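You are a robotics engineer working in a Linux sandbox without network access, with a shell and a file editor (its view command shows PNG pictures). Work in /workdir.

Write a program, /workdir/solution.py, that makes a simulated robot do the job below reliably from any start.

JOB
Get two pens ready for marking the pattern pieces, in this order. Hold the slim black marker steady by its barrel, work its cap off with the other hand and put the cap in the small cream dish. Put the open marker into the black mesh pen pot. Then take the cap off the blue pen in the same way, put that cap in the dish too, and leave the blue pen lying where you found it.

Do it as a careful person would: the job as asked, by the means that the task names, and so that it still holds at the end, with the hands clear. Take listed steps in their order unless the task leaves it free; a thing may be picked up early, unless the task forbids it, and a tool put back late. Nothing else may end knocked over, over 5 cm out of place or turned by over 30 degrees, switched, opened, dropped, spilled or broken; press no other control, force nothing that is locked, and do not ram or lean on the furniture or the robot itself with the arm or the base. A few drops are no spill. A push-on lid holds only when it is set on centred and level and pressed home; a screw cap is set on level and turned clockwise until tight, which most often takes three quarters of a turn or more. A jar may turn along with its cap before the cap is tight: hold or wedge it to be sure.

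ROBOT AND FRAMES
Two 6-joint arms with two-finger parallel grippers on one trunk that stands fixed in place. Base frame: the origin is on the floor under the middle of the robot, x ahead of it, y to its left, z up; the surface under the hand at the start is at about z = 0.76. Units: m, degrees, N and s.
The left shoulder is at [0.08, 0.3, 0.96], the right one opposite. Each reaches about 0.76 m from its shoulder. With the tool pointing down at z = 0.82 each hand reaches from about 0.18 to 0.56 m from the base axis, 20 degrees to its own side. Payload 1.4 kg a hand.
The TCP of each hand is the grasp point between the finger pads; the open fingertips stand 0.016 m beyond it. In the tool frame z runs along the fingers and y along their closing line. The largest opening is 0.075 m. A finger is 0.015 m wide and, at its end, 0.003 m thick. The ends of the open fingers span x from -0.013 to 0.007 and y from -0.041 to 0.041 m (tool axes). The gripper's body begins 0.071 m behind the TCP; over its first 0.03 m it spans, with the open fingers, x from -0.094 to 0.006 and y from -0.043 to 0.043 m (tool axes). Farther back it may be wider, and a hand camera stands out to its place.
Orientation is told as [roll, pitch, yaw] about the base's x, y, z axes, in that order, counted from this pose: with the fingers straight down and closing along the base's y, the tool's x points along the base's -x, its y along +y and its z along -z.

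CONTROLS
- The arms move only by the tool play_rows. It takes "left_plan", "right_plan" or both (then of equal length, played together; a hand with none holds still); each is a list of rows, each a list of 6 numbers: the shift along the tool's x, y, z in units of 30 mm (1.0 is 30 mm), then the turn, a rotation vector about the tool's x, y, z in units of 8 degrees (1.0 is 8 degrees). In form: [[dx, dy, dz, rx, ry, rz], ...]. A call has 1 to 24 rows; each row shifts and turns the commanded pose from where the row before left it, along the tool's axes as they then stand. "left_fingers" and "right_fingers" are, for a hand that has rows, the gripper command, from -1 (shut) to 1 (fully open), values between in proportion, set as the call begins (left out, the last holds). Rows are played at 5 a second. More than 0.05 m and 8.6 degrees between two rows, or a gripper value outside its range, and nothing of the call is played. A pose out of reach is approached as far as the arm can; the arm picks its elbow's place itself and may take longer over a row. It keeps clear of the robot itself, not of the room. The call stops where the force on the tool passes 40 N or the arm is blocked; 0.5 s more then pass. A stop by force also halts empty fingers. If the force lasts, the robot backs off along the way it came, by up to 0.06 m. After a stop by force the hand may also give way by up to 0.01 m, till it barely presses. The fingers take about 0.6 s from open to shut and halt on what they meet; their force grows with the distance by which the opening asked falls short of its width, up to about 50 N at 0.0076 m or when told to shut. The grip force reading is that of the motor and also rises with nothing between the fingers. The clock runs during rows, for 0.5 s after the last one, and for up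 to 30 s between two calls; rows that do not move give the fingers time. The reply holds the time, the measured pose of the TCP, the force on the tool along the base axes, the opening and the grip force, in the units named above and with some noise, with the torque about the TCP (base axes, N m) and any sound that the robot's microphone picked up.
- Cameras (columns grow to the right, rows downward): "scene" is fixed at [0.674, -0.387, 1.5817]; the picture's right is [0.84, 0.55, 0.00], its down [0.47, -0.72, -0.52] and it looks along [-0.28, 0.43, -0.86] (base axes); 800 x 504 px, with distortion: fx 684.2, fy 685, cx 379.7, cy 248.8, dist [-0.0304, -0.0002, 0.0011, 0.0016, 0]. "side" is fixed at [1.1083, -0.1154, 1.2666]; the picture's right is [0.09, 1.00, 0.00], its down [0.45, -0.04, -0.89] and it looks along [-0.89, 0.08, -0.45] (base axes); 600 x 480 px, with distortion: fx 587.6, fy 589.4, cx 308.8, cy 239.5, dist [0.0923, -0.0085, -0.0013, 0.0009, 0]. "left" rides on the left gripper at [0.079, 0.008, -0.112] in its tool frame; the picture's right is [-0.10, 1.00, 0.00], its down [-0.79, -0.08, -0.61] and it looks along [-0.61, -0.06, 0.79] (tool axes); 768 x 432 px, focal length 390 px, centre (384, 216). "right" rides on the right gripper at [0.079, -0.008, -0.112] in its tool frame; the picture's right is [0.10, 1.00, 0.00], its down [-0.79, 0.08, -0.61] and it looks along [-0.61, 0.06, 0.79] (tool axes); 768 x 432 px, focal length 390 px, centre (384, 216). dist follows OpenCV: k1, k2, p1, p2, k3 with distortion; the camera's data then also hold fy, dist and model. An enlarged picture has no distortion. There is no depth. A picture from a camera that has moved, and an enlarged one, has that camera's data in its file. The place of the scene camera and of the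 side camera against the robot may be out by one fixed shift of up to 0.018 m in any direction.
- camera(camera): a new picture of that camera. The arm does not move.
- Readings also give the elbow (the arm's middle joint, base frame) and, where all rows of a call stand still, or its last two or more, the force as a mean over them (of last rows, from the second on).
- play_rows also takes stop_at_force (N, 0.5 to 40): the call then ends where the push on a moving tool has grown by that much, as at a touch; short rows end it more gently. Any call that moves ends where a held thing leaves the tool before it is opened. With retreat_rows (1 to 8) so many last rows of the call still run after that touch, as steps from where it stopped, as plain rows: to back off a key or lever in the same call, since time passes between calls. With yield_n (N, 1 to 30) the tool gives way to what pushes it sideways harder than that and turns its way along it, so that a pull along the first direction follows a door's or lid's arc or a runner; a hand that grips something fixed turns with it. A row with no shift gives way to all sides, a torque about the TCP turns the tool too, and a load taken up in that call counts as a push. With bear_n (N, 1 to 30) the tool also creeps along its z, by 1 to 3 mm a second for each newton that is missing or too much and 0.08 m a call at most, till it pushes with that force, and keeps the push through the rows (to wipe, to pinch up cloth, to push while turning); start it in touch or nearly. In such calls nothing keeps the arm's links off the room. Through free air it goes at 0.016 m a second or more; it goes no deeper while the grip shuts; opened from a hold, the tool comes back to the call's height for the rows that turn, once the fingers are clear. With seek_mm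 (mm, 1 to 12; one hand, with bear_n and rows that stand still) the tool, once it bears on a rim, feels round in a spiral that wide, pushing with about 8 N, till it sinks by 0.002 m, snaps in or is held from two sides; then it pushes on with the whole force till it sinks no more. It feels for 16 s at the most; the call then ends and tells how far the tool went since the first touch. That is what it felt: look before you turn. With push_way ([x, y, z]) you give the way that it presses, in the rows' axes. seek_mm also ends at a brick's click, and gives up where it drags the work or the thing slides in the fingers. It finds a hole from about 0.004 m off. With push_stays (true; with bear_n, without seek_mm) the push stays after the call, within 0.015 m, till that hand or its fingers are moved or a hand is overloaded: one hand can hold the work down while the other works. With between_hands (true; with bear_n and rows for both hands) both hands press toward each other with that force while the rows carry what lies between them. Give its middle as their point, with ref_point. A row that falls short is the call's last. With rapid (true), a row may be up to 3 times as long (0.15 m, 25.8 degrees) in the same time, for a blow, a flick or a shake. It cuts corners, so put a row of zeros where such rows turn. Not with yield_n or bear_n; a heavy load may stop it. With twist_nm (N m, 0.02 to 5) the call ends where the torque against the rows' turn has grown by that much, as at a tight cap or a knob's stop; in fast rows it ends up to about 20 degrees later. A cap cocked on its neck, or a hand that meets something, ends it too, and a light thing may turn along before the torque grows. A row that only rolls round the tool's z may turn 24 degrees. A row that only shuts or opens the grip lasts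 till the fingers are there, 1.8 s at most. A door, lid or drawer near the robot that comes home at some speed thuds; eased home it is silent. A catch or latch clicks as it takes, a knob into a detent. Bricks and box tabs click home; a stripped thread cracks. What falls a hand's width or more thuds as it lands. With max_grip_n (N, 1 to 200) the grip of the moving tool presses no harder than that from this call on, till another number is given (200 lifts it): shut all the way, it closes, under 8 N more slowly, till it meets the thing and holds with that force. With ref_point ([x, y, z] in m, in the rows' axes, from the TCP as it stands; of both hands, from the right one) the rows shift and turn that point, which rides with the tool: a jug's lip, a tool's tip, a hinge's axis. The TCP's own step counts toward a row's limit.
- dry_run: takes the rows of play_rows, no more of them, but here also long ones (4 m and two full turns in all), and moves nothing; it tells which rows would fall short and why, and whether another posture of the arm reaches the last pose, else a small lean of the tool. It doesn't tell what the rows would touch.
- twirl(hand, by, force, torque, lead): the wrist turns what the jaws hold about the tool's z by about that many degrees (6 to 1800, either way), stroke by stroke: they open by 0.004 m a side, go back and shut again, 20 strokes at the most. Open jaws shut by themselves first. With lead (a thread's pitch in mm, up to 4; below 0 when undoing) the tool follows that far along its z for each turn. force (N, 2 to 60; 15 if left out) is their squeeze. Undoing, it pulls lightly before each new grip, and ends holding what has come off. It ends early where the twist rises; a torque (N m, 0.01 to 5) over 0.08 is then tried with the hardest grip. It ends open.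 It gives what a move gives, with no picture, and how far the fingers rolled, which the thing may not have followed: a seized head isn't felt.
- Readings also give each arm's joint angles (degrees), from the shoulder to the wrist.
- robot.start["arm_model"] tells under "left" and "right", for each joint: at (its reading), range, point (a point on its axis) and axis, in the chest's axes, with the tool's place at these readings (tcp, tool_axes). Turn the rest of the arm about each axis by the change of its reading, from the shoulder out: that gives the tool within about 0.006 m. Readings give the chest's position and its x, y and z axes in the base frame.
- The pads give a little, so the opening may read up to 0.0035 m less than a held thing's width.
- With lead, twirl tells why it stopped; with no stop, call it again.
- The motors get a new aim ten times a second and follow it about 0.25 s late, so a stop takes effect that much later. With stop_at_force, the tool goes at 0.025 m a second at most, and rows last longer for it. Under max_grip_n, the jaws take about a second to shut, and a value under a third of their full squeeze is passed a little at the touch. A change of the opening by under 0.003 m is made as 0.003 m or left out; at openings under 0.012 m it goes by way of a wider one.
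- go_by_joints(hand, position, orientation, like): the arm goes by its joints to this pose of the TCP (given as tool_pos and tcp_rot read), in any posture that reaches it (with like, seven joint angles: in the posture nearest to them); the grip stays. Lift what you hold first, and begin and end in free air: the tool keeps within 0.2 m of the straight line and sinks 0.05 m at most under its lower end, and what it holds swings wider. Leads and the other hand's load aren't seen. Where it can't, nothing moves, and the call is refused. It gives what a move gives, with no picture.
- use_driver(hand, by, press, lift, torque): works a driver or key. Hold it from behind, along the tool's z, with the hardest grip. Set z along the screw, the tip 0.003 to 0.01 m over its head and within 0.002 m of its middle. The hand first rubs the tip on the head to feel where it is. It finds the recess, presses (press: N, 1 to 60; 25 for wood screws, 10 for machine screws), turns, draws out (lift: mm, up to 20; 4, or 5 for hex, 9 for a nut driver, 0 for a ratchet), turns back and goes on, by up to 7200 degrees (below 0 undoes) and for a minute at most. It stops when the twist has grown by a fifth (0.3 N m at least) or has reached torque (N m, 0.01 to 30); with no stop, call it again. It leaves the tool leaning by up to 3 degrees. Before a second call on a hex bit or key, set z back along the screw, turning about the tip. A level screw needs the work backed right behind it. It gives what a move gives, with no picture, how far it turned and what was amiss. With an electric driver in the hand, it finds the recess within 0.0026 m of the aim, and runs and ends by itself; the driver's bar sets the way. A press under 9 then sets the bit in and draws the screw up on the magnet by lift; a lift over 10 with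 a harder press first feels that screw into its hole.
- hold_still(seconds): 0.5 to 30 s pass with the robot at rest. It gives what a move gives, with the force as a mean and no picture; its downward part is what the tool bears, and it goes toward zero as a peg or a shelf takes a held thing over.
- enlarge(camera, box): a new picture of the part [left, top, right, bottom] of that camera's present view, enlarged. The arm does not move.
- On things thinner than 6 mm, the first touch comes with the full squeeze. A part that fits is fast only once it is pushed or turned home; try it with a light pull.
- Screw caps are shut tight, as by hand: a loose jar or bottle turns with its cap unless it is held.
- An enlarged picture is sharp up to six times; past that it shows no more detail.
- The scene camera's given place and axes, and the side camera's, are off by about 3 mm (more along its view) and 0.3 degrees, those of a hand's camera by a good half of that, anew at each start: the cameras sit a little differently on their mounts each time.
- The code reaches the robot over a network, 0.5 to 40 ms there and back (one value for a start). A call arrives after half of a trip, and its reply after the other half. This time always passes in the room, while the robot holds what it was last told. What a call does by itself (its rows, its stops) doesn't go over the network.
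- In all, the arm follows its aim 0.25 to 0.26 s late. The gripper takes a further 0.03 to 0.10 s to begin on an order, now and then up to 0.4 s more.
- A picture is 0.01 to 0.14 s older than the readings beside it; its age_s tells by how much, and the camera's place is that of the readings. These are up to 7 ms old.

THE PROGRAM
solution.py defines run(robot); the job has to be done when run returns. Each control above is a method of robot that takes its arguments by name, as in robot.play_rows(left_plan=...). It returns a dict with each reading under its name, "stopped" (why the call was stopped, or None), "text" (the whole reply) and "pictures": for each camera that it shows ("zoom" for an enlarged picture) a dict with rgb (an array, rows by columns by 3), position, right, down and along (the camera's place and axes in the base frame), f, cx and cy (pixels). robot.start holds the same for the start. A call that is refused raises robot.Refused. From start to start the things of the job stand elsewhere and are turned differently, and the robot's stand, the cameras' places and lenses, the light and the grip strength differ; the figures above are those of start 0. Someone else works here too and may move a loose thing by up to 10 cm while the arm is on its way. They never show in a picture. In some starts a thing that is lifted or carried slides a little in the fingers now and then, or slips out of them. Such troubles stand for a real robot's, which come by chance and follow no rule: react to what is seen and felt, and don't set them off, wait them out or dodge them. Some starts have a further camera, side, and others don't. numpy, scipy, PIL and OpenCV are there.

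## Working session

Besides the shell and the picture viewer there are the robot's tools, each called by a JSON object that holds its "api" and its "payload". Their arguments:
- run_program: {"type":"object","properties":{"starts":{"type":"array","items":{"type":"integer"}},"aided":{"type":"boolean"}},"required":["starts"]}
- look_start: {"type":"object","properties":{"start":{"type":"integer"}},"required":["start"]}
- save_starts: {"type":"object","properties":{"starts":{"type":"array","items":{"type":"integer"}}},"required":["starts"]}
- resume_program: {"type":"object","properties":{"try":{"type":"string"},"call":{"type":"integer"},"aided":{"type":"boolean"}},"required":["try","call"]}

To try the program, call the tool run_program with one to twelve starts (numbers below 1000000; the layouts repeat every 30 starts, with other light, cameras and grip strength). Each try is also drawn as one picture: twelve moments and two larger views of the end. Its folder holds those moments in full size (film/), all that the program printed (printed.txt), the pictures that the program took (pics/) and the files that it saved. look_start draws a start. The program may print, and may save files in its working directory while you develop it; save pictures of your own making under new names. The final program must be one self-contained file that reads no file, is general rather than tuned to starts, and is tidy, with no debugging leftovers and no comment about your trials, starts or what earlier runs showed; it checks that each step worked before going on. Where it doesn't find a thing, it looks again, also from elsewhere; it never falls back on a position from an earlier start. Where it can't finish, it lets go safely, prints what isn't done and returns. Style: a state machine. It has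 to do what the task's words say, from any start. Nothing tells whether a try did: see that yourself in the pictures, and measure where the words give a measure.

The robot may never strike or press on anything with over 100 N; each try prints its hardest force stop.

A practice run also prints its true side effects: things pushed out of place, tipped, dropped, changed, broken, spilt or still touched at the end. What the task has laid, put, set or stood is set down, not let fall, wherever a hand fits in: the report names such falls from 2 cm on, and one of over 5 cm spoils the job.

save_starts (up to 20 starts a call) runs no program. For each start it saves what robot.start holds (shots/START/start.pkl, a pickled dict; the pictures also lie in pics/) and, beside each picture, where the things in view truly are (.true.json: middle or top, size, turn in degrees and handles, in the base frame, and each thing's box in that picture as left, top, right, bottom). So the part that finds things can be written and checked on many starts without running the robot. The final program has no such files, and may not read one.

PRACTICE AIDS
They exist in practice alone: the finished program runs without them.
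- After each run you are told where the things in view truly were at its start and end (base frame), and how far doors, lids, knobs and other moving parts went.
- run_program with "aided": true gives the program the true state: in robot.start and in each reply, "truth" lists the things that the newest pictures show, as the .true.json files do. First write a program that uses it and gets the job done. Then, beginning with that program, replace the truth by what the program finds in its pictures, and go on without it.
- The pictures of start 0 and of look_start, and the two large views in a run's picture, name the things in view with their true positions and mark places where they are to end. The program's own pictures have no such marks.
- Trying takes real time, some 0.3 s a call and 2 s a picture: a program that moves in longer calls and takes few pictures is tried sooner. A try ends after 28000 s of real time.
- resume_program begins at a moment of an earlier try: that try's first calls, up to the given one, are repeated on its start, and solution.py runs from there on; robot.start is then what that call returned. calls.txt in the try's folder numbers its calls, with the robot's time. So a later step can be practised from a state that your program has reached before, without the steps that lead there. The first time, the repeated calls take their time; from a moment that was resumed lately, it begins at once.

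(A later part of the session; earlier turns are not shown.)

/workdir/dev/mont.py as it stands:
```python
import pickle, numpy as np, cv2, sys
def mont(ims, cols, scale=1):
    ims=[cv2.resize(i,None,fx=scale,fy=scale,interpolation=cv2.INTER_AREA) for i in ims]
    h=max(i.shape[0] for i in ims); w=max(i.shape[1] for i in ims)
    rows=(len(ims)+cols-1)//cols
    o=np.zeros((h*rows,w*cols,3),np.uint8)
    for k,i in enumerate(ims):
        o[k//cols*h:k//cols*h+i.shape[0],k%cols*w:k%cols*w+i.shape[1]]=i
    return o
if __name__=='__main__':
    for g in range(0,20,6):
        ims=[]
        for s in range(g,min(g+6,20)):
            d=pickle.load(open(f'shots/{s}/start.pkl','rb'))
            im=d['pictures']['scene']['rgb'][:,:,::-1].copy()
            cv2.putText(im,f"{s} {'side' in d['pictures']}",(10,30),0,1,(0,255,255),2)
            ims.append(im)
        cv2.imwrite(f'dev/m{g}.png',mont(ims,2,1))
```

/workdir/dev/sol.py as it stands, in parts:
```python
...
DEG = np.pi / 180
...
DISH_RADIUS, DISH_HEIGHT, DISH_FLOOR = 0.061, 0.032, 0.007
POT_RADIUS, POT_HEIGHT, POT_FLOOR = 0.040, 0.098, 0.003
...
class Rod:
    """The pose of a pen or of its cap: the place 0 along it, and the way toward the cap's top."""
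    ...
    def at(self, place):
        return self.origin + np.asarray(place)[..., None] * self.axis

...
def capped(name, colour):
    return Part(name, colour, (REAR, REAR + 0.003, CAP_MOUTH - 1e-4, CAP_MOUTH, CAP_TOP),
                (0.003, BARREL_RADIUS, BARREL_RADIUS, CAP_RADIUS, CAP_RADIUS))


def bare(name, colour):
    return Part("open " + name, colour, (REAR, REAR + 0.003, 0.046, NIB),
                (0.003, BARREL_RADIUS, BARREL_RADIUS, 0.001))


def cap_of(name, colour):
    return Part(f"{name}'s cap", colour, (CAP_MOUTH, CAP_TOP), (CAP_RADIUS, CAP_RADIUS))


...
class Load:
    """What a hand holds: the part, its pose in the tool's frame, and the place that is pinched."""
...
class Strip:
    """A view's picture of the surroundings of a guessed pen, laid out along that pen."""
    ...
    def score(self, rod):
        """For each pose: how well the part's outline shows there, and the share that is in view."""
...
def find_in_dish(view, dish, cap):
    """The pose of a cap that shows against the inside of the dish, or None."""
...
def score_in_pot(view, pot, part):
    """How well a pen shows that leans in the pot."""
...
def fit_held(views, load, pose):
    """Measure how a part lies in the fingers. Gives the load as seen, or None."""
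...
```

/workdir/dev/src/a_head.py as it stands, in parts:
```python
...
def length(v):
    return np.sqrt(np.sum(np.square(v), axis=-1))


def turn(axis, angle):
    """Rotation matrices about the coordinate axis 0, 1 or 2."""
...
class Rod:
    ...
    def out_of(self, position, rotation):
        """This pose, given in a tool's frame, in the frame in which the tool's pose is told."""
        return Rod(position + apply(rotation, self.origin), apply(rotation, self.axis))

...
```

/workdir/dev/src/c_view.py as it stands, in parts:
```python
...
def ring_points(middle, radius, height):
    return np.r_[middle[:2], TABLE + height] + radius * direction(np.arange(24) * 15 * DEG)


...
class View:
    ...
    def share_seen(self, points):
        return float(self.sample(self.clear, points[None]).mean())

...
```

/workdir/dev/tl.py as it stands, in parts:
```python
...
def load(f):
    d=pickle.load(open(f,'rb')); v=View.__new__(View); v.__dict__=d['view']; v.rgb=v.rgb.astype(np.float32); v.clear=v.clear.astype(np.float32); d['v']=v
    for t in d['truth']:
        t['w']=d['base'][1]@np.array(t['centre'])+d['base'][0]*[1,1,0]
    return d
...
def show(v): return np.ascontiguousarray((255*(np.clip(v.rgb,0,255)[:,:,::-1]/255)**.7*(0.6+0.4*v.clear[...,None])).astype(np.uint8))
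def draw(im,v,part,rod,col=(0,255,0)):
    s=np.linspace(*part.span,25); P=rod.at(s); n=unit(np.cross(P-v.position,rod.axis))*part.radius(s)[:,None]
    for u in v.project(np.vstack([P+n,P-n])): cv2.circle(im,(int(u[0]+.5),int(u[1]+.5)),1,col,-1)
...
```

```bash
                sight = eye[:, None] + np.linspace(0, 0.85, 12)[:, None] * (point - eye)[:, None]
                other = self.other(arm)
                free = ball_gaps(sight, np.zeros(12), *other.balls(other.q, other.opening)).min((1, 2))
                total += 6 * shortfall(np.abs(unit(point - eye) @ along), 0.8) + 4 * shortfall(free, 0.03)
            liked, weight =''','''        best, least = search(cost, [-np.pi, 0, -np.pi, 0.18], [np.pi, 60 * DEG, np.pi, 0.42], 900)
        return joints(best)[0], least
''','''        return joints(search(cost, [-np.pi, 0, -np.pi, 0.18], [np.pi, 70 * DEG, np.pi, 0.42], 900)[0])[0]
''','wrist=wrist * arm.side)[0])','wrist=wrist * arm.side))')
E
cat > src/h_look.py <<'E'


# ---------------------------------------------------------------------------- keeping track

WORK_AREA, WORK_HALF = np.array([0.53, 0.0, TABLE]), 0.36
NEARBY = 0.13


class Lookout:
    """Finds the things and follows them when they move."""

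    def __init__(self, rig):
        self.rig = rig

    def views_in_turn(self, guess):
        """Ever more laborious views, each with the middle and half width of a square to search."""
        rig = self.rig
        free = [arm for arm in rig.arms if arm.load is None]
        if guess is not None:
            yield rig.scene_close_up(rig.on_surface(guess), NEARBY + 0.05), guess, NEARBY
        for arm in free:
            rig.park(arm)
        yield rig.overview(), WORK_AREA, WORK_HALF
        places = [WORK_AREA + [x, y, 0] for y in (0, -0.22, 0.22) for x in (-0.1, 0.12)]
        if guess is not None:
            places = [guess] + sorted(places, key=lambda place: length(place - guess))
        for place in places if free else []:
            arm = max(free, key=lambda hand: hand.side * place[1])
            if len(free) == 2:
                rig.park(rig.other(arm))
            rig.travel(arm, rig.viewpoint(arm, rig.on_surface(place), 0.3))
            yield rig.hand_view(arm), place, 0.18
            yield rig.scene_close_up(rig.on_surface(place), 0.22), place, 0.18

    def seek(self, name, find, guess):
        """Look until `find` is sure of a thing."""
        for view, middle, half in self.views_in_turn(guess):
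            found, sureness = find(view, middle, half)
            if sureness > 1:
                return found
        raise Setback(f"the {name} is nowhere to be seen")

    def without_others(self, view, part):
        """A view in which the known things that could be taken for a part are hidden."""
        rig, view = self.rig, view.duplicate()
        rods = [(arm.load.part, arm.load.rod.out_of(*arm.pose)) for arm in rig.arms if arm.load]
        for other, rod in rods + list(rig.lying.items()):
            if other != part and other.colour == part.colour:
                view.hide_balls(rod.at(np.linspace(*other.span, 15)), [0.012] * 15)
        if part.colour == "black" and rig.pot is not None:
            top = (0.06, 0.125) if rig.pot_filled else (POT_RADIUS, POT_HEIGHT)
            view.hide_hull(np.vstack([ring_points(rig.pot, POT_RADIUS, 0), ring_points(rig.pot, *top)]))
        return view

    def find_lying(self, part, view, middle, half):
        """The pose of a lying part within a square, and a score that is above 1 if it is sure."""
        view, needed = self.without_others(view, part), LYING_SCORE[part.colour]
        best, rod = 0, None
        for place, heading in pen_candidates(view, part, middle, half, 4):
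            score, fitted = fit_lying([view], part, self.rig.on_surface(place), heading)[0]
            if score > best:
                best, rod = score, fitted
            if best > 1.25 * needed:
                break
        return rod, best / needed

    def find_again(self, part, rod, views):
        """A lying part's pose, at or near a former one, by the first view that shows it; or None."""
        middle = self.rig.on_surface(rod.at(part.middle))
        for view in views:
            if view.share_seen(rod.at(np.linspace(*part.span, 20))) > 0.5:
                fits = fit_lying([view], part, middle, rod.heading)
                score, fitted = max(fits, key=lambda fit: fit[0] + 0.05 * fit[1].axis @ rod.axis)
                if score > LYING_SCORE[part.colour]:
                    return fitted
        for view in views:
            fitted, sureness = self.find_lying(part, view, middle, NEARBY)
            if sureness > 1:
                return fitted
        return None

    def follow_vessel(self, name, find, place, rim, views):
        found, sureness = max((find(view, place, NEARBY) for view in views), key=lambda pair: pair[1])
        if sureness > 1:
            return found
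        if length(found - place) > 0.008 and max(view.share_seen(ring_points(place, *rim)) for view in views) > 0.9:
            raise Setback(f"the {name} is no longer where it was")
        return place

    def look(self, point, *hands):
        """Views of a point by some hands and the scene camera. Also brings the places of the
        dish and the pot up to date."""
        rig = self.rig
        views = [rig.hand_view(arm) for arm in hands] + [rig.scene_close_up(point, 0.17)]
        wide = [rig.scene_close_up((rig.dish + rig.pot) / 2, length(rig.dish - rig.pot) / 2 + 0.16)]
        rig.check_loads()
        rig.dish = self.follow_vessel("dish", find_dish, rig.dish, (DISH_RADIUS, DISH_HEIGHT), views + wide)
        rig.pot = self.follow_vessel("pot", find_pot, rig.pot, (POT_RADIUS, POT_HEIGHT), views + wide)
        return views

    def follow_neighbours(self, point, views):
        for part, rod in self.rig.lying.items():
            if segment_distance(point, *rod.at(part.span)) < 0.2:
                self.rig.lying[part] = self.find_again(part, rod, views) or rod

    @staticmethod
    def measure_load(arm, views):
        """Bring a held part's pose in the fingers up to date. Tells whether it could be seen."""
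        seen = fit_held(views, arm.load, arm.pose)
        arm.load = seen or arm.load
        return seen is not None

    def inspect_load(self, arm):
        """Let the free hand look at a held pen from the side."""
        rig, load, (position, rotation) = self.rig, arm.load, arm.pose
        point = position + rotation @ load.rod.at(0.3 * load.place + 0.7 * load.free_end)
        other = rig.other(arm)
        rig.travel(other, rig.viewpoint(other, point, 0.28, along=rotation[:, 1]))
        views = self.look(point, other)
        self.measure_load(arm, views)
        return views
E
rm src/h_job.py; cat > src/i_job.py <<'E'


# ---------------------------------------------------------------------------- the job

RED_PEN = capped("red pen", "red")
CAP_SLANTS = DEG * np.array([(-35, 20), (160, 210)])
BARREL_SLANTS = {"pot": DEG * np.array([(30, 55)]), "table": DEG * np.array([(-10, 30), (150, 190)])}
MOST_VISITS = 9


class State(Enum):
    SURVEY = auto()
    FETCH_PEN = auto()
    JOIN_HANDS = auto()
    PULL_CAP = auto()
    FETCH_CAP = auto()
    DISH_CAP = auto()
    FETCH_BARREL = auto()
    POT_BARREL = auto()
    RETURN_BARREL = auto()
    CHECK_ALL = auto()
    RECOVER = auto()
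    GIVE_UP = auto()
    END = auto()


class Pen:
    """One of the two pens, where it is to go ("pot" or "table"), and how far it has got."""

    def __init__(self, name, colour, goal):
        self.whole, self.barrel, self.cap = (shape(name, colour) for shape in (capped, bare, cap_of))
        self.name, self.goal = name, goal
        self.found_at = None
        self.open = self.cap_in_dish = self.put_away = False

    def undone(self):
        place = "in the pen pot" if self.goal == "pot" else "back in its place"
        steps = ((self.open, f"take the cap off the {self.name}"),
                 (self.cap_in_dish, f"put the {self.cap.name} in the dish"),
                 (self.put_away, f"put the {self.barrel.name} {place}"))
        return [step for done, step in steps if not done]

    def is_back(self, rod):
        return (length(rod.origin - self.found_at.origin) < 0.033
                and rod.axis @ self.found_at.axis > np.cos(20 * DEG))


class Job:
    """The state machine. Each state is the method of its name, and returns the next state."""

    def __init__(self, robot):
        self.rig = Rig(robot)
        self.lookout, self.planner = Lookout(self.rig), Planner(self.rig)
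        self.pens = [Pen("black marker", "black", "pot"), Pen("blue pen", "blue", "table")]
        self.state, self.surveyed = State.SURVEY, False
        self.visits = Counter()

    def run(self):
        while self.state is not State.END:
            self.state = self.step()
        undone = [step for pen in self.pens for step in pen.undone()]
        print("Not done: " + "; ".join(undone) + "." if undone else "The job is done.")

    def step(self):
        state = self.state
        self.visits[state] += 1
        if self.visits[state] > MOST_VISITS * (2 if state is State.RECOVER else 1):
            return State.GIVE_UP
        try:
            return getattr(self, state.name.lower())()
        except (Setback, self.rig.robot.Refused) as trouble:
            print(f"Setback in {state.name}: {trouble}")
            return State.RECOVER

    @property
    def pen(self):
        return next((pen for pen in self.pens if pen.undone()), None)

    def holders(self, part):
        return [arm for arm in self.rig.arms if arm.load is not None and arm.load.part == part]

    def next_state(self):
        """What comes next, by how far the job has got and what the hands hold."""
        pen = self.pen
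        if pen is None:
            return State.CHECK_ALL
        if not pen.open:
            return (State.FETCH_PEN, State.JOIN_HANDS, State.PULL_CAP)[len(self.holders(pen.whole))]
        if not pen.cap_in_dish:
            return State.DISH_CAP if self.holders(pen.cap) else State.FETCH_CAP
        if not self.holders(pen.barrel):
            return State.FETCH_BARREL
        return State.POT_BARREL if pen.goal == "pot" else State.RETURN_BARREL

    # -- plans

    def dish_plan(self, arm, load):
        spot = self.rig.dish + [0, 0.012 * (1 if self.pen is self.pens[0] else -1), DISH_FLOOR]
        return self.planner.lay(arm, load, spot, 0.008 if self.pen is self.pens[0] else 0.028)

    def goal_plan(self, arm, load):
        if self.pen.goal == "pot":
            return self.planner.stand_in_pot(arm, load)
        place = self.pen.found_at
        return self.planner.lay(arm, load, self.rig.on_surface(place.origin), 0.018, place.heading)

    def meeting_plan(self, arm, load, start):
        if load.by_cap:
            return self.planner.meeting(arm, load, start, REAR_GRIP, BARREL_SLANTS[self.pen.goal])
        return self.planner.meeting(arm, load, start, CAP_GRIP, CAP_SLANTS)

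    def onward_cost(self, arm, load, start):
        """The cost of all that a hand's hold on a part has yet to serve for."""
        pen = self.pen
        if load.part != pen.whole:
            return (self.dish_plan if load.part == pen.cap else self.goal_plan)(arm, load)[0]
        cost, _, grip, _ = self.meeting_plan(arm, load, start)
        for hand, hold in ((arm, load), (self.rig.other(arm), grip)):
            part = pen.cap if hold.by_cap else pen.barrel
            cost += self.onward_cost(hand, Load(part, hold.rod, hold.place), start)
        return cost + 2 * load.by_cap

    def choose_grip(self, part, rod, stretches):
        """The best (arm, stretch of the part, flip) for picking a part up."""
        choices = [(*self.planner.pick(arm, rod, places, flip), arm, places, flip)
                   for arm in self.rig.arms if arm.load is None
                   for places in stretches for flip in (0, np.pi)]
        least, best = np.inf, None
        for cost, pose, arm, places, flip in sorted(choices, key=lambda choice: choice[0]):
            if cost < min(FEASIBLE, least - 2):
                cost += self.onward_cost(arm, gripped(part, rod, pose), arm.solve(*pose)[0])
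                if cost < least:
                    least, best = cost, (arm, places, flip)
        if best is None:
            for arm in self.rig.arms:
                if arm.load is not None:
                    self.put_aside(arm)
            raise Setback(f"no free hand can get at the {part.name}")
        return best

    # -- actions that several states share

    def clear_the_way(self, arm, *poses):
        """Take the other arm away from where this one is going."""
        other = self.rig.other(arm)
        if other.load is None:
            self.rig.park(other)
            return
        goal = self.planner.make_way(other, poses)
        if length(goal - other.q) > 2 * DEG:
            self.rig.travel(other, goal)

    def hover(self, arm, pose, height):
        """Go above a pose, as high as asked or as the arm can."""
        q, margins = arm.solve(*raised(pose, np.linspace(height, min(height, 0.03), 8)))
        self.rig.travel(arm, q[np.minimum(margins, 3 * DEG).argmax()], 0.004 if height <= STANDOFF else 0.02)

    def roomy_side(self, part, rod):
        """The level way from a lying part's near neighbour to it, and the place that is nearest;
        no way if it lies free."""
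        places = np.linspace(*part.span, 15)
        across = unit(np.cross(UP, rod.axis))
        left, right = (self.rig.room_gaps(rod.at(places) + side * across, CAP_RADIUS) for side in (0.003, -0.003))
        crowded = min(left.min(), right.min()) < 0.01
        return crowded * np.sign(left.min() - right.min()) * across, places[np.minimum(left, right).argmin()]

    def pick_up(self, part, rod, stretches):
        """Pick a lying part up. It is looked at anew at each stage of the way down."""
        rig, pen = self.rig, self.pen
        untouched = part == pen.whole and part in rig.lying and pen.found_at is rig.lying[part]
        rig.lying.pop(part, None)
        arm, places, flip = self.choose_grip(part, rod, stretches)
        pose = self.planner.pick(arm, rod, places, flip)[1]
        self.clear_the_way(arm, pose, raised(pose, 0.12))
        rig.fingers(arm, APPROACH_OPENING)
        for height in (0.12, STANDOFF, 0.018):
            if height < STANDOFF:
                rig.glide(arm, *raised(pose, height))
            else:
                self.hover(arm, pose, height)
            middle = rig.last_seen[part] = rod.at(part.middle)
            views = self.lookout.look(middle, arm)
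            seen = self.lookout.find_again(part, rod, views)
            if seen is None and height == STANDOFF:
                raise Setback(f"the {part.name} does not show under the hand")
            if seen and (length(seen.at(part.middle) - middle) > 0.012 or seen.axis @ rod.axis < 0.95):
                raise Setback(f"the {part.name} lies otherwise than before")
            if height == STANDOFF:
                self.lookout.follow_neighbours(middle, views)
            rod, before = seen or rod, pose
            cost, pose = self.planner.pick(arm, rod, places, flip)
            if cost > FEASIBLE or height < STANDOFF and length(to_rotvec(before[1].T @ pose[1])) > 10 * DEG:
                raise Setback(f"something has come in the way of the {part.name}")

        # Beside a neighbour, the fingers are turned a little so as to swing the part away from it.
        away, nearest = self.roomy_side(part, rod)
        swing = np.sign(np.cross(rod.at(nearest) - pose[0], away)[2]) * 2.5 * DEG
        pose = pose[0], turn(2, swing) @ pose[1]
        rig.fingers(arm, RELEASE_OPENING + 0.003)
        rig.glide(arm, *pose, pace=0.2, tolerance=0.001)
        if not rig.grip(arm):
            rig.let_go(arm, RELEASE_OPENING)
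            raise Setback(f"the fingers missed the {part.name}")
        if untouched:
            pen.found_at = rod
        arm.load = gripped(part, rod, arm.pose)
        rig.glide(arm, pose[0] + 0.01 * away + 0.03 * UP, pose[1], pace=0.3, tolerance=0.01)

    def set_down(self, arm, pose):
        """Lower the load from above a pose till it rests, let go and lift the hand."""
        rig, part = self.rig, arm.load.part
        if length((arm.pose[0] - pose[0])[:2]) > 0.005 or length(to_rotvec(arm.pose[1].T @ pose[1])) > 4 * DEG:
            self.hover(arm, pose, 0.035)
        rig.glide(arm, *pose, pace=0.3, tolerance=0.003)
        if arm.pose[0][2] - pose[0][2] > 0.016:
            rig.glide(arm, *raised(pose, STANDOFF), tolerance=0.02)
            raise Setback(f"the {part.name} met something on the way down")
        rod = arm.load.rod.out_of(*arm.pose)
        rig.last_seen[part] = rod.at(part.middle)
        rig.let_go(arm, RELEASE_OPENING)
        rig.glide(arm, *raised(arm.pose, STANDOFF), tolerance=0.02)
        return rod

    def put_aside(self, arm):
        """Lay the load on a free part of the table."""
        self.clear_the_way(arm, arm.pose)
        cost, pose = self.planner.lay(arm, arm.load, np.array([0.47, 0.08 * arm.side, TABLE]), 0.16)
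        if cost > 2 * FEASIBLE:
            raise Setback(f"there is no place to lay the {arm.load.part.name} down")
        self.clear_the_way(arm, pose)
        self.set_down(arm, pose)
        self.rig.park(arm)

    def withdraw(self, arm):
        """One hand lets go of a pen that the other hand holds."""
        self.rig.let_go(arm, APPROACH_OPENING)
        self.rig.glide(arm, *backed_off(arm.pose, STANDOFF), tolerance=0.02)

    def locate(self, part):
        def find(view, middle, half):
            return self.lookout.find_lying(part, view, middle, half)

        return self.lookout.seek(part.name, find, self.rig.last_seen.get(part))

    def shows(self, test, point):
        """Whether a test holds for the scene camera's view of a point, or for a free hand's."""
        rig = self.rig
        if test(self.lookout.look(point)[0]):
            return True
        for arm in sorted(rig.arms, key=lambda hand: -hand.side * point[1]):
            if arm.load is None:
                rig.travel(arm, rig.viewpoint(arm, point, 0.26))
                seen = test(self.lookout.look(point, arm)[0])
                rig.park(arm)
                if seen:
                    return True
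        return False

    def is_in_dish(self, cap):
        return self.shows(lambda view: find_in_dish(self.lookout.without_others(view, cap),
                                                    self.rig.dish, cap) is not None, self.rig.dish)

    def is_in_pot(self, barrel):
        return self.shows(lambda view: score_in_pot(view, self.rig.pot, barrel) > POTTED_SCORE,
                          self.rig.pot + 0.07 * UP)

    # -- states

    def survey(self):
        """Find the things and calibrate the arms."""
        rig = self.rig
        rig.calibration = None
        scene = rig.overview()
        rig.dish, rig.pot = (place if sureness > 1 else None for place, sureness in
                             (find(scene, WORK_AREA, WORK_HALF) for find in (find_dish, find_pot)))
        for part in [pen.whole for pen in self.pens] + [RED_PEN]:
            rod, sureness = self.lookout.find_lying(part, scene, WORK_AREA, WORK_HALF)
            if sureness > 1:
                rig.lying[part], rig.last_seen[part] = rod, rod.origin
        places = [rig.last_seen.get(pen.whole, WORK_AREA) for pen in self.pens]
        rig.calibrate(scene, places + [np.mean(places, axis=0)])
        self.surveyed = True
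        return self.take_stock()

    def take_stock(self):
        rig = self.rig
        rig.pot = self.lookout.seek("pot", find_pot, rig.pot)
        rig.dish = self.lookout.seek("dish", find_dish, rig.dish)
        return self.next_state()

    def fetch_pen(self):
        rig, pen = self.rig, self.pen
        rod = self.locate(pen.whole)
        if not pen.lifted:
            pen.found_at = rod
        barrel = (REAR_GRIP, REAR_GRIP + 0.008) if pen.goal == "pot" else (MIDDLE_GRIP, REAR_GRIP)
        self.pick_up(pen.whole, rod, [barrel, (CAP_GRIP, CAP_GRIP + 0.002)])
        return State.JOIN_HANDS

    def join_hands(self):
        """Hold the pen out, and take its other end with the free hand."""
        rig = self.rig
        holder, = self.holders(self.pen.whole)
        taker = rig.other(holder)
        rig.park(taker)
        self.lookout.measure_load(holder, self.lookout.look(holder.pose[0]))
        cost, q, grip, roll = self.meeting_plan(holder, holder.load, holder.q)
        if cost > FEASIBLE or abs(holder.load.place - CAP_MOUTH) < 0.006:
            self.put_aside(holder)
            return State.FETCH_PEN
        rig.travel(holder, q, 0.005)
        rig.fingers(taker, APPROACH_OPENING)

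        def aim():
            return tool_pose(holder.load.rod.out_of(*holder.pose), grip.rod, roll)

        self.lookout.measure_load(holder, self.lookout.look(aim()[0]))
        for _ in range(3):
            pose = aim()
            waiting = backed_off(pose, STANDOFF)
            if max(self.planner.strain(taker, p, APPROACH_OPENING)[0] for p in (pose, waiting)) > FEASIBLE:
                raise Setback("the free hand cannot get at the pen")
            rig.travel(taker, taker.solve(*waiting)[0], 0.004)
            self.lookout.measure_load(holder, self.lookout.look(pose[0], taker))
            if length(aim()[0] - pose[0]) < 0.008:
                break
        rig.glide(taker, *aim())
        if not rig.grip(taker):
            self.withdraw(taker)
            self.lookout.inspect_load(holder)
            raise Setback("the free hand missed the pen")
        taker.load = grip
        rig.check_loads()
        return State.PULL_CAP

    def pull_cap(self):
        """Pull along the pen, ever harder, while the other hand holds against it."""
        rig, pen = self.rig, self.pen
        holder, capper = sorted(rig.arms, key=lambda arm: arm.load.place)
        starts = {arm: arm.q for arm in rig.arms}

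        def spacing():
            return np.subtract(*(arm.load.rod.out_of(*arm.pose).at(arm.load.place) for arm in (capper, holder)))

        def commands(force):
            return {arm: pushing(starts[arm], arm.load.point, way * force * unit(line) @ arm.pose_at(starts[arm])[1])
                    for arm, way in ((holder, -1), (capper, 1))}

        def exert(force):
            rig.play({arm: [arm.command_for(q)] for arm, q in commands(force).items()})

        def parted():
            return length(spacing()) > length(line) + 0.03

        line, force, rig.heard_pop = spacing(), 0, False
        try:
            while force < HARDEST_PULL and not parted():
                force += 2.5 if force < 5 else 1
                if force > self.planner.pull and any(
                        self.planner.strain(arm, arm.pose_at(q), HOLD_OPENING)[0] > FEASIBLE
                        for arm, q in commands(force).items()):
                    self.planner.pull = force + 3
                    break
                exert(force)
                if min(holder.opening, capper.opening) < THINNEST_HOLD:
                    break
        finally:
            pen.open = rig.heard_pop or parted() and min(holder.opening, capper.opening) > THINNEST_HOLD
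            if pen.open:
                holder.load.part, capper.load.part = pen.barrel, pen.cap
        rig.check_loads()
        if not pen.open:
            for rest in np.linspace(force - 1, 0, 9):
                exert(rest)
            self.withdraw(capper)
            raise Setback("the cap did not come off")
        return State.DISH_CAP

    def fetch_cap(self):
        pen = self.pen
        if self.is_in_dish(pen.cap):
            pen.cap_in_dish = True
        else:
            self.pick_up(pen.cap, self.locate(pen.cap), [(pen.cap.middle, pen.cap.middle + 0.002)])
        return self.next_state()

    def dish_cap(self):
        rig, pen = self.rig, self.pen
        arm, = self.holders(pen.cap)
        self.lookout.look(rig.dish)
        for _ in range(3):
            dish = rig.dish
            cost, pose = self.dish_plan(arm, arm.load)
            if cost > FEASIBLE:
                self.put_aside(arm)
                return State.FETCH_CAP
            self.clear_the_way(arm, pose, raised(pose, STANDOFF))
            self.hover(arm, pose, 0.045)
            views = self.lookout.look(rig.dish, arm)
            if length(rig.dish - dish) < 0.01:
                break
        first = self.pens[0].cap
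        beside = find_in_dish(views[0], rig.dish, first) if pen.cap != first else None
        pose = self.dish_plan(arm, arm.load)[1]
        if beside is not None:
            rig.lying[first] = beside
            pose = cheapest([self.dish_plan(arm, arm.load), (FEASIBLE, raised(pose, 0.008))])[1]
            del rig.lying[first]
        self.set_down(arm, pose)
        pen.cap_in_dish = find_in_dish(self.lookout.look(rig.dish, arm)[0], rig.dish, pen.cap) is not None
        rig.park(arm)
        return self.next_state()

    def fetch_barrel(self):
        rig, pen = self.rig, self.pen
        if pen.goal == "pot" and self.is_in_pot(pen.barrel):
            pen.put_away = rig.pot_filled = True
            return self.next_state()
        rod = self.locate(pen.barrel)
        if pen.goal == "pot":
            self.pick_up(pen.barrel, rod, [(REAR_GRIP, REAR_GRIP + 0.008), (0, 0.035)])
        elif pen.is_back(rod):
            pen.put_away = True
        else:
            self.pick_up(pen.barrel, rod, [(0, REAR_GRIP), (0, 0.03)])
        return self.next_state()

    def pot_barrel(self):
        rig, pen = self.rig, self.pen
        arm, = self.holders(pen.barrel)
        self.lookout.inspect_load(arm)
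        for _ in range(4):
            cost, inside, above = self.goal_plan(arm, arm.load)
            if cost > FEASIBLE:
                self.put_aside(arm)
                return State.FETCH_BARREL
            foot = arm.load.rod.out_of(*arm.pose).at(arm.load.free_end)
            over_pot = length(foot[:2] - rig.pot[:2]) < 0.015
            if over_pot and length(to_rotvec(arm.pose[1].T @ above[1])) < 15 * DEG:
                break
            self.clear_the_way(arm, inside, above)
            rig.travel(arm, arm.solve(*above)[0], 0.004)
            self.lookout.inspect_load(arm)
        else:
            raise Setback("the marker did not come to hang over the pot")
        if rig.other_gaps(arm, *rig.body(arm, arm.solve(*inside)[0])).min() < 0.05:
            rig.park(rig.other(arm))
        rig.glide(arm, *above, tolerance=0.004)
        rig.glide(arm, *inside, tolerance=0.004)
        if arm.pose[0][2] - inside[0][2] > 0.025:
            rig.glide(arm, *above, tolerance=0.02)
            raise Setback("the marker met something on its way into the pot")
        rig.last_seen[pen.barrel] = rig.pot
        rig.let_go(arm, APPROACH_OPENING)
        rig.glide(arm, *raised(backed_off(inside, 0.03), 0.04), tolerance=0.02)
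        rig.pot_filled = True
        for hand in (rig.other(arm), arm):
            rig.park(hand)
        pen.put_away = rig.pot_filled = self.is_in_pot(pen.barrel)
        return self.next_state()

    def return_barrel(self):
        rig, pen = self.rig, self.pen
        arm, = self.holders(pen.barrel)
        self.lookout.inspect_load(arm)
        cost, pose = self.goal_plan(arm, arm.load)
        if cost < FEASIBLE:
            self.clear_the_way(arm, pose)
            self.hover(arm, pose, 0.035)
            self.lookout.follow_neighbours(pen.found_at.origin, self.lookout.inspect_load(arm))
            cost, pose = self.goal_plan(arm, arm.load)
        if cost > FEASIBLE:
            self.put_aside(arm)
            return State.FETCH_BARREL
        if rig.other_gaps(arm, *rig.body(arm, arm.solve(*pose)[0])).min() < 0.05:
            rig.park(rig.other(arm))
        rod = self.set_down(arm, pose)
        rod = self.lookout.find_again(pen.barrel, rod, self.lookout.look(rod.origin, arm))
        pen.put_away = rod is not None and pen.is_back(rod)
        return self.next_state()

    def check_all(self):
        """With the hands out of the way, see that everything is still where it belongs."""
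        for arm in self.rig.arms:
            self.rig.park(arm)
        for pen in self.pens:
            pen.cap_in_dish = self.is_in_dish(pen.cap)
            pen.put_away = (self.is_in_pot(pen.barrel) if pen.goal == "pot"
                            else pen.is_back(self.locate(pen.barrel)))
        return State.END if self.pen is None else self.next_state()

    def recover(self):
        """After a setback: see what the hands still hold, take the empty ones away, look again."""
        rig = self.rig
        rig.call("hold_still", seconds=1)
        rig.drop_lost_loads()
        for arm in rig.arms:
            if arm.load is None:
                rig.fingers(arm, RELEASE_OPENING)
                if arm.pose[0][2] < TABLE + 0.04:
                    rig.glide(arm, *raised(arm.pose, 0.04), tolerance=0.02)
                rig.park(arm)
        return self.take_stock() if self.surveyed else State.SURVEY

    def give_up(self):
        """Lay down what the hands hold, and take them away."""
        for arm in self.rig.arms * 2:
            try:
                if arm.load is not None and len(self.holders(arm.load.part)) == 2:
                    self.withdraw(arm)
                if arm.load is not None:
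                    self.put_aside(arm)
                self.rig.park(arm)
            except (Setback, self.rig.robot.Refused) as trouble:
                print(f"Setback in letting go: {trouble}")
                self.rig.drop_lost_loads()
        return State.END


def run(robot):
    Job(robot).run()
E
python3 - <<'E'
import sys; sys.path.insert(0,'/workdir/dev')
from ed import sub
sub('i_job.py','''        rig, pen = self.rig, self.pen
        untouched = part == pen.whole and part in rig.lying and pen.found_at is rig.lying[part]
''','''        rig = self.rig
''','''        if untouched:
            pen.found_at = rod
''','''        self.pen.lifted = True
''','self.open = self.cap_in_dish','self.lifted = self.open = self.cap_in_dish','''        rig, pen = self.rig, self.pen
        rod = self.locate(pen.whole)''','''        pen = self.pen
        rod = self.locate(pen.whole)''')
E
sh build.sh; python3 -c "import sol"; wc -l sol.py
```

```text
/dev/vda        252G  2.1G   80G   3% /
2066 sol.py
```

```bash
cd /workdir/dev; wc -l src/*; cat > t10.py <<'E'
from tl import *
np.set_printoptions(precision=2,suppress=True,linewidth=200)
run='/workdir/runs/006_start3'
def V(n): return load(glob.glob(f'{run}/v{n:03d}_*.pkl')[0])
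dish,pot=np.array([.37,.036,.76]),np.array([.565,-.031,.76])
ims=[]
for ns,arm,part in (([56],'left',capped('m','black')),([60,61],'left',capped('m','black')),([135],'right',capped('b','blue')),([139,140],'right',capped('b','blue')),([102],'right',bare('m','black')),([180],'right',bare('b','blue'))):
    ds=[V(n) for n in ns]; a=ds[0]['arms'][arm]; l=a['load']
    for pv,sl in ((0,0),(15,.01),(-25,-.008)):
        ax=turn(1,pv*DEG)@l[3]; pt=l[2]+l[4]*l[3]
        ld=Load(part,Rod(pt-(l[4]+sl)*ax,ax),l[4]+sl); t=time.time()
        r=fit_held([d['v'] for d in ds],ld,a['pose'])
        print(ns,pv,sl,None if r is None else ('slide %.1f pivot %.1f'%(1000*(r.place-l[4]),np.degrees(np.cross(l[3],r.rod.axis)[1])),1000*(r.rod.at(r.free_end)-l[2]-r.free_end*l[3]),[round(float(Strip(d['v'],part,r.rod.out_of(*a['pose'])).score(Rod(r.rod.origin[None],r.rod.axis[None]).out_of(*a['pose']))[0][0]),2) for d in ds]),'%.1fs'%(time.time()-t))
        if pv==15 and r:
            for d in ds: im=show(d['v']); draw(im,d['v'],part,r.rod.out_of(*a['pose'])); ims.append(im[:432,:768])
cv2.imwrite('v.png',mont(ims,3,.6))
for n in (35,85,96,99,114,166,177,200):
    v=V(n)['v']; print('dish',n,[None if r is None else 1000*(r.at(.058)-dish) for r in (find_in_dish(v,dish,cap_of('a',c)) for c in('black','blue'))])
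for n in (34,53,98,23,26,9,113,114,131,162,200,118):
    v=V(n)['v']; t=time.time(); print('pot',n,'%.2f'%score_in_pot(v,pot,bare('m','black')),'%.1fs'%(time.time()-t))
fd=[];fp=[]
for f in sorted(glob.glob(run+'/v*.pkl')):
    v=load(f)['v']
    for fn,c,o,rim in ((find_dish,dish,fd,(DISH_RADIUS,DISH_HEIGHT)),(find_pot,pot,fp,(POT_RADIUS,POT_HEIGHT))):
        p,s=fn(v,c,.13); o.append((round(s,2),round(1000*length(p-c)),round(v.share_seen(ring_points(c,*rim)),1),f[-13:-4].split('v')[-1]))
for o in (fd,fp): print('false',sorted([x for x in o if x[1]>6])[::-1][:6],'\nweak true',sorted([x for x in o if x[2]>.7])[:6])
E
python3 t10.py
```

```text
  131 src/a_head.py
  159 src/b_arm.py
   97 src/c_view.py
  163 src/d_calib.py
  333 src/e_find.py
  319 src/f_rig.py
  224 src/g_plan.py
  121 src/h_look.py
  519 src/i_job.py
 2066 total
[56] 0 0 ('slide 0.2 pivot -0.4', array([-0.46,  0.01, -0.85]), [0.58]) 0.6s
[56] 15 0.01 ('slide 0.9 pivot 0.0', array([-0.85, -0.12,  0.26]), [0.55]) 0.4s
[56] -25 -0.008 None 0.3s
[60, 61] 0 0 ('slide -1.1 pivot 0.2', array([ 2.59, -0.36,  4.18]), [0.85, 0.52]) 0.8s
[60, 61] 15 0.01 ('slide -0.3 pivot 0.4', array([ 2.83, -0.35,  4.28]), [0.84, 0.55]) 0.7s
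[60, 61] -25 -0.008 ('slide -4.4 pivot -0.9', array([ 2.75, -0.55,  3.62]), [0.57, 0.48]) 0.8s
[135] 0 0 ('slide 1.2 pivot 0.3', array([ 1.27, -0.14,  0.31]), [0.67]) 0.4s
[135] 15 0.01 ('slide 4.1 pivot 2.6', array([5.06, 0.51, 3.35]), [0.39]) 0.4s
[135] -25 -0.008 ('slide -1.7 pivot -0.6', array([-1.84, -0.62, -1.01]), [0.54]) 0.4s
[139, 140] 0 0 ('slide 0.5 pivot -0.2', array([0.74, 0.55, 1.05]), [0.66, 0.55]) 0.8s
[139, 140] 15 0.01 ('slide 0.3 pivot -0.1', array([0.9 , 0.63, 0.99]), [0.65, 0.64]) 0.9s
[139, 140] -25 -0.008 ('slide -3.4 pivot -1.1', array([-3.68, -0.39, -1.74]), [-0.3, 0.6]) 1.0s
[102] 0 0 ('slide 2.7 pivot -4.8', array([-8.21,  1.82,  6.15]), [0.23]) 0.6s
[102] 15 0.01 ('slide 11.3 pivot -5.1', array([-15.1 ,   1.65,   1.14]), [0.23]) 0.4s
[102] -25 -0.008 ('slide -0.0 pivot -4.6', array([-5.8 ,  1.92,  7.46]), [0.22]) 0.4s
[180] 0 0 ('slide 1.2 pivot 9.9', array([ 6.31,  0.12, 15.2 ]), [0.37]) 0.4s
[180] 15 0.01 ('slide 5.8 pivot 14.8', array([13.82,  1.12, 20.64]), [0.1]) 0.5s
[180] -25 -0.008 None 0.5s
dish 35 [None, None]
dish 85 [array([ 39.39, -33.8 ,  13.6 ]), None]
dish 96 [array([ 4.14,  4.01, 13.6 ]), None]
dish 99 [array([ 4.96,  5.12, 13.6 ]), None]
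dish 114 [array([ 4.99,  5.24, 13.6 ]), None]
dish 166 [array([12.61, 12.76, 13.6 ]), array([23.98, 23.53, 13.6 ])]
dish 177 [array([ 4.7,  3.6, 13.6]), array([-3.31, -2.76, 13.6 ])]
dish 200 [array([ 2.49,  0.8 , 13.6 ]), array([-13.86,  -8.55,  13.6 ])]
pot 34 0.50 1.1s
pot 53 0.48 0.9s
pot 98 0.50 1.0s
pot 23 0.40 1.0s
pot 26 0.40 1.0s
pot 9 0.46 1.0s
pot 113 0.61 1.0s
pot 114 0.65 1.0s
pot 131 0.69 1.0s
pot 162 0.64 1.1s
pot 200 0.66 0.8s
pot 118 0.43 0.8s
false [(0.43, 26, 0.1, '155_zoom'), (0.13, 140, 0.1, '052_left'), (0.09, 143, 0.0, '009_left'), (0.06, 127, 0.0, '060_right'), (0.06, 121, 0.0, '079_right'), (0.05, 121, 0.0, '064_right')] 
weak true [(1.56, 0, 0.8, '166_left'), (1.59, 1, 0.8, '177_left'), (1.73, 2, 1.0, 'er'), (1.75, 0, 1.0, '082_zoom'), (1.75, 1, 0.8, '056_zoom'), (1.75, 1, 1.0, '074_zoom')]
false [(1.8, 7, 0.7, '009_left'), (1.07, 101, 0.0, '032_right'), (0.83, 99, 0.3, '077_left'), (0.79, 138, 0.0, '158_left'), (0.76, 132, 0.0, '145_left'), (0.71, 144, 0.0, '039_left')] 
weak true [(1.87, 4, 0.8, '064_right'), (2.09, 4, 0.8, '060_right'), (2.19, 3, 1.0, '079_right'), (2.21, 1, 1.0, '192_zoom'), (2.22, 1, 1.0, '128_zoom'), (2.24, 0, 1.0, '179_zoom')]
```

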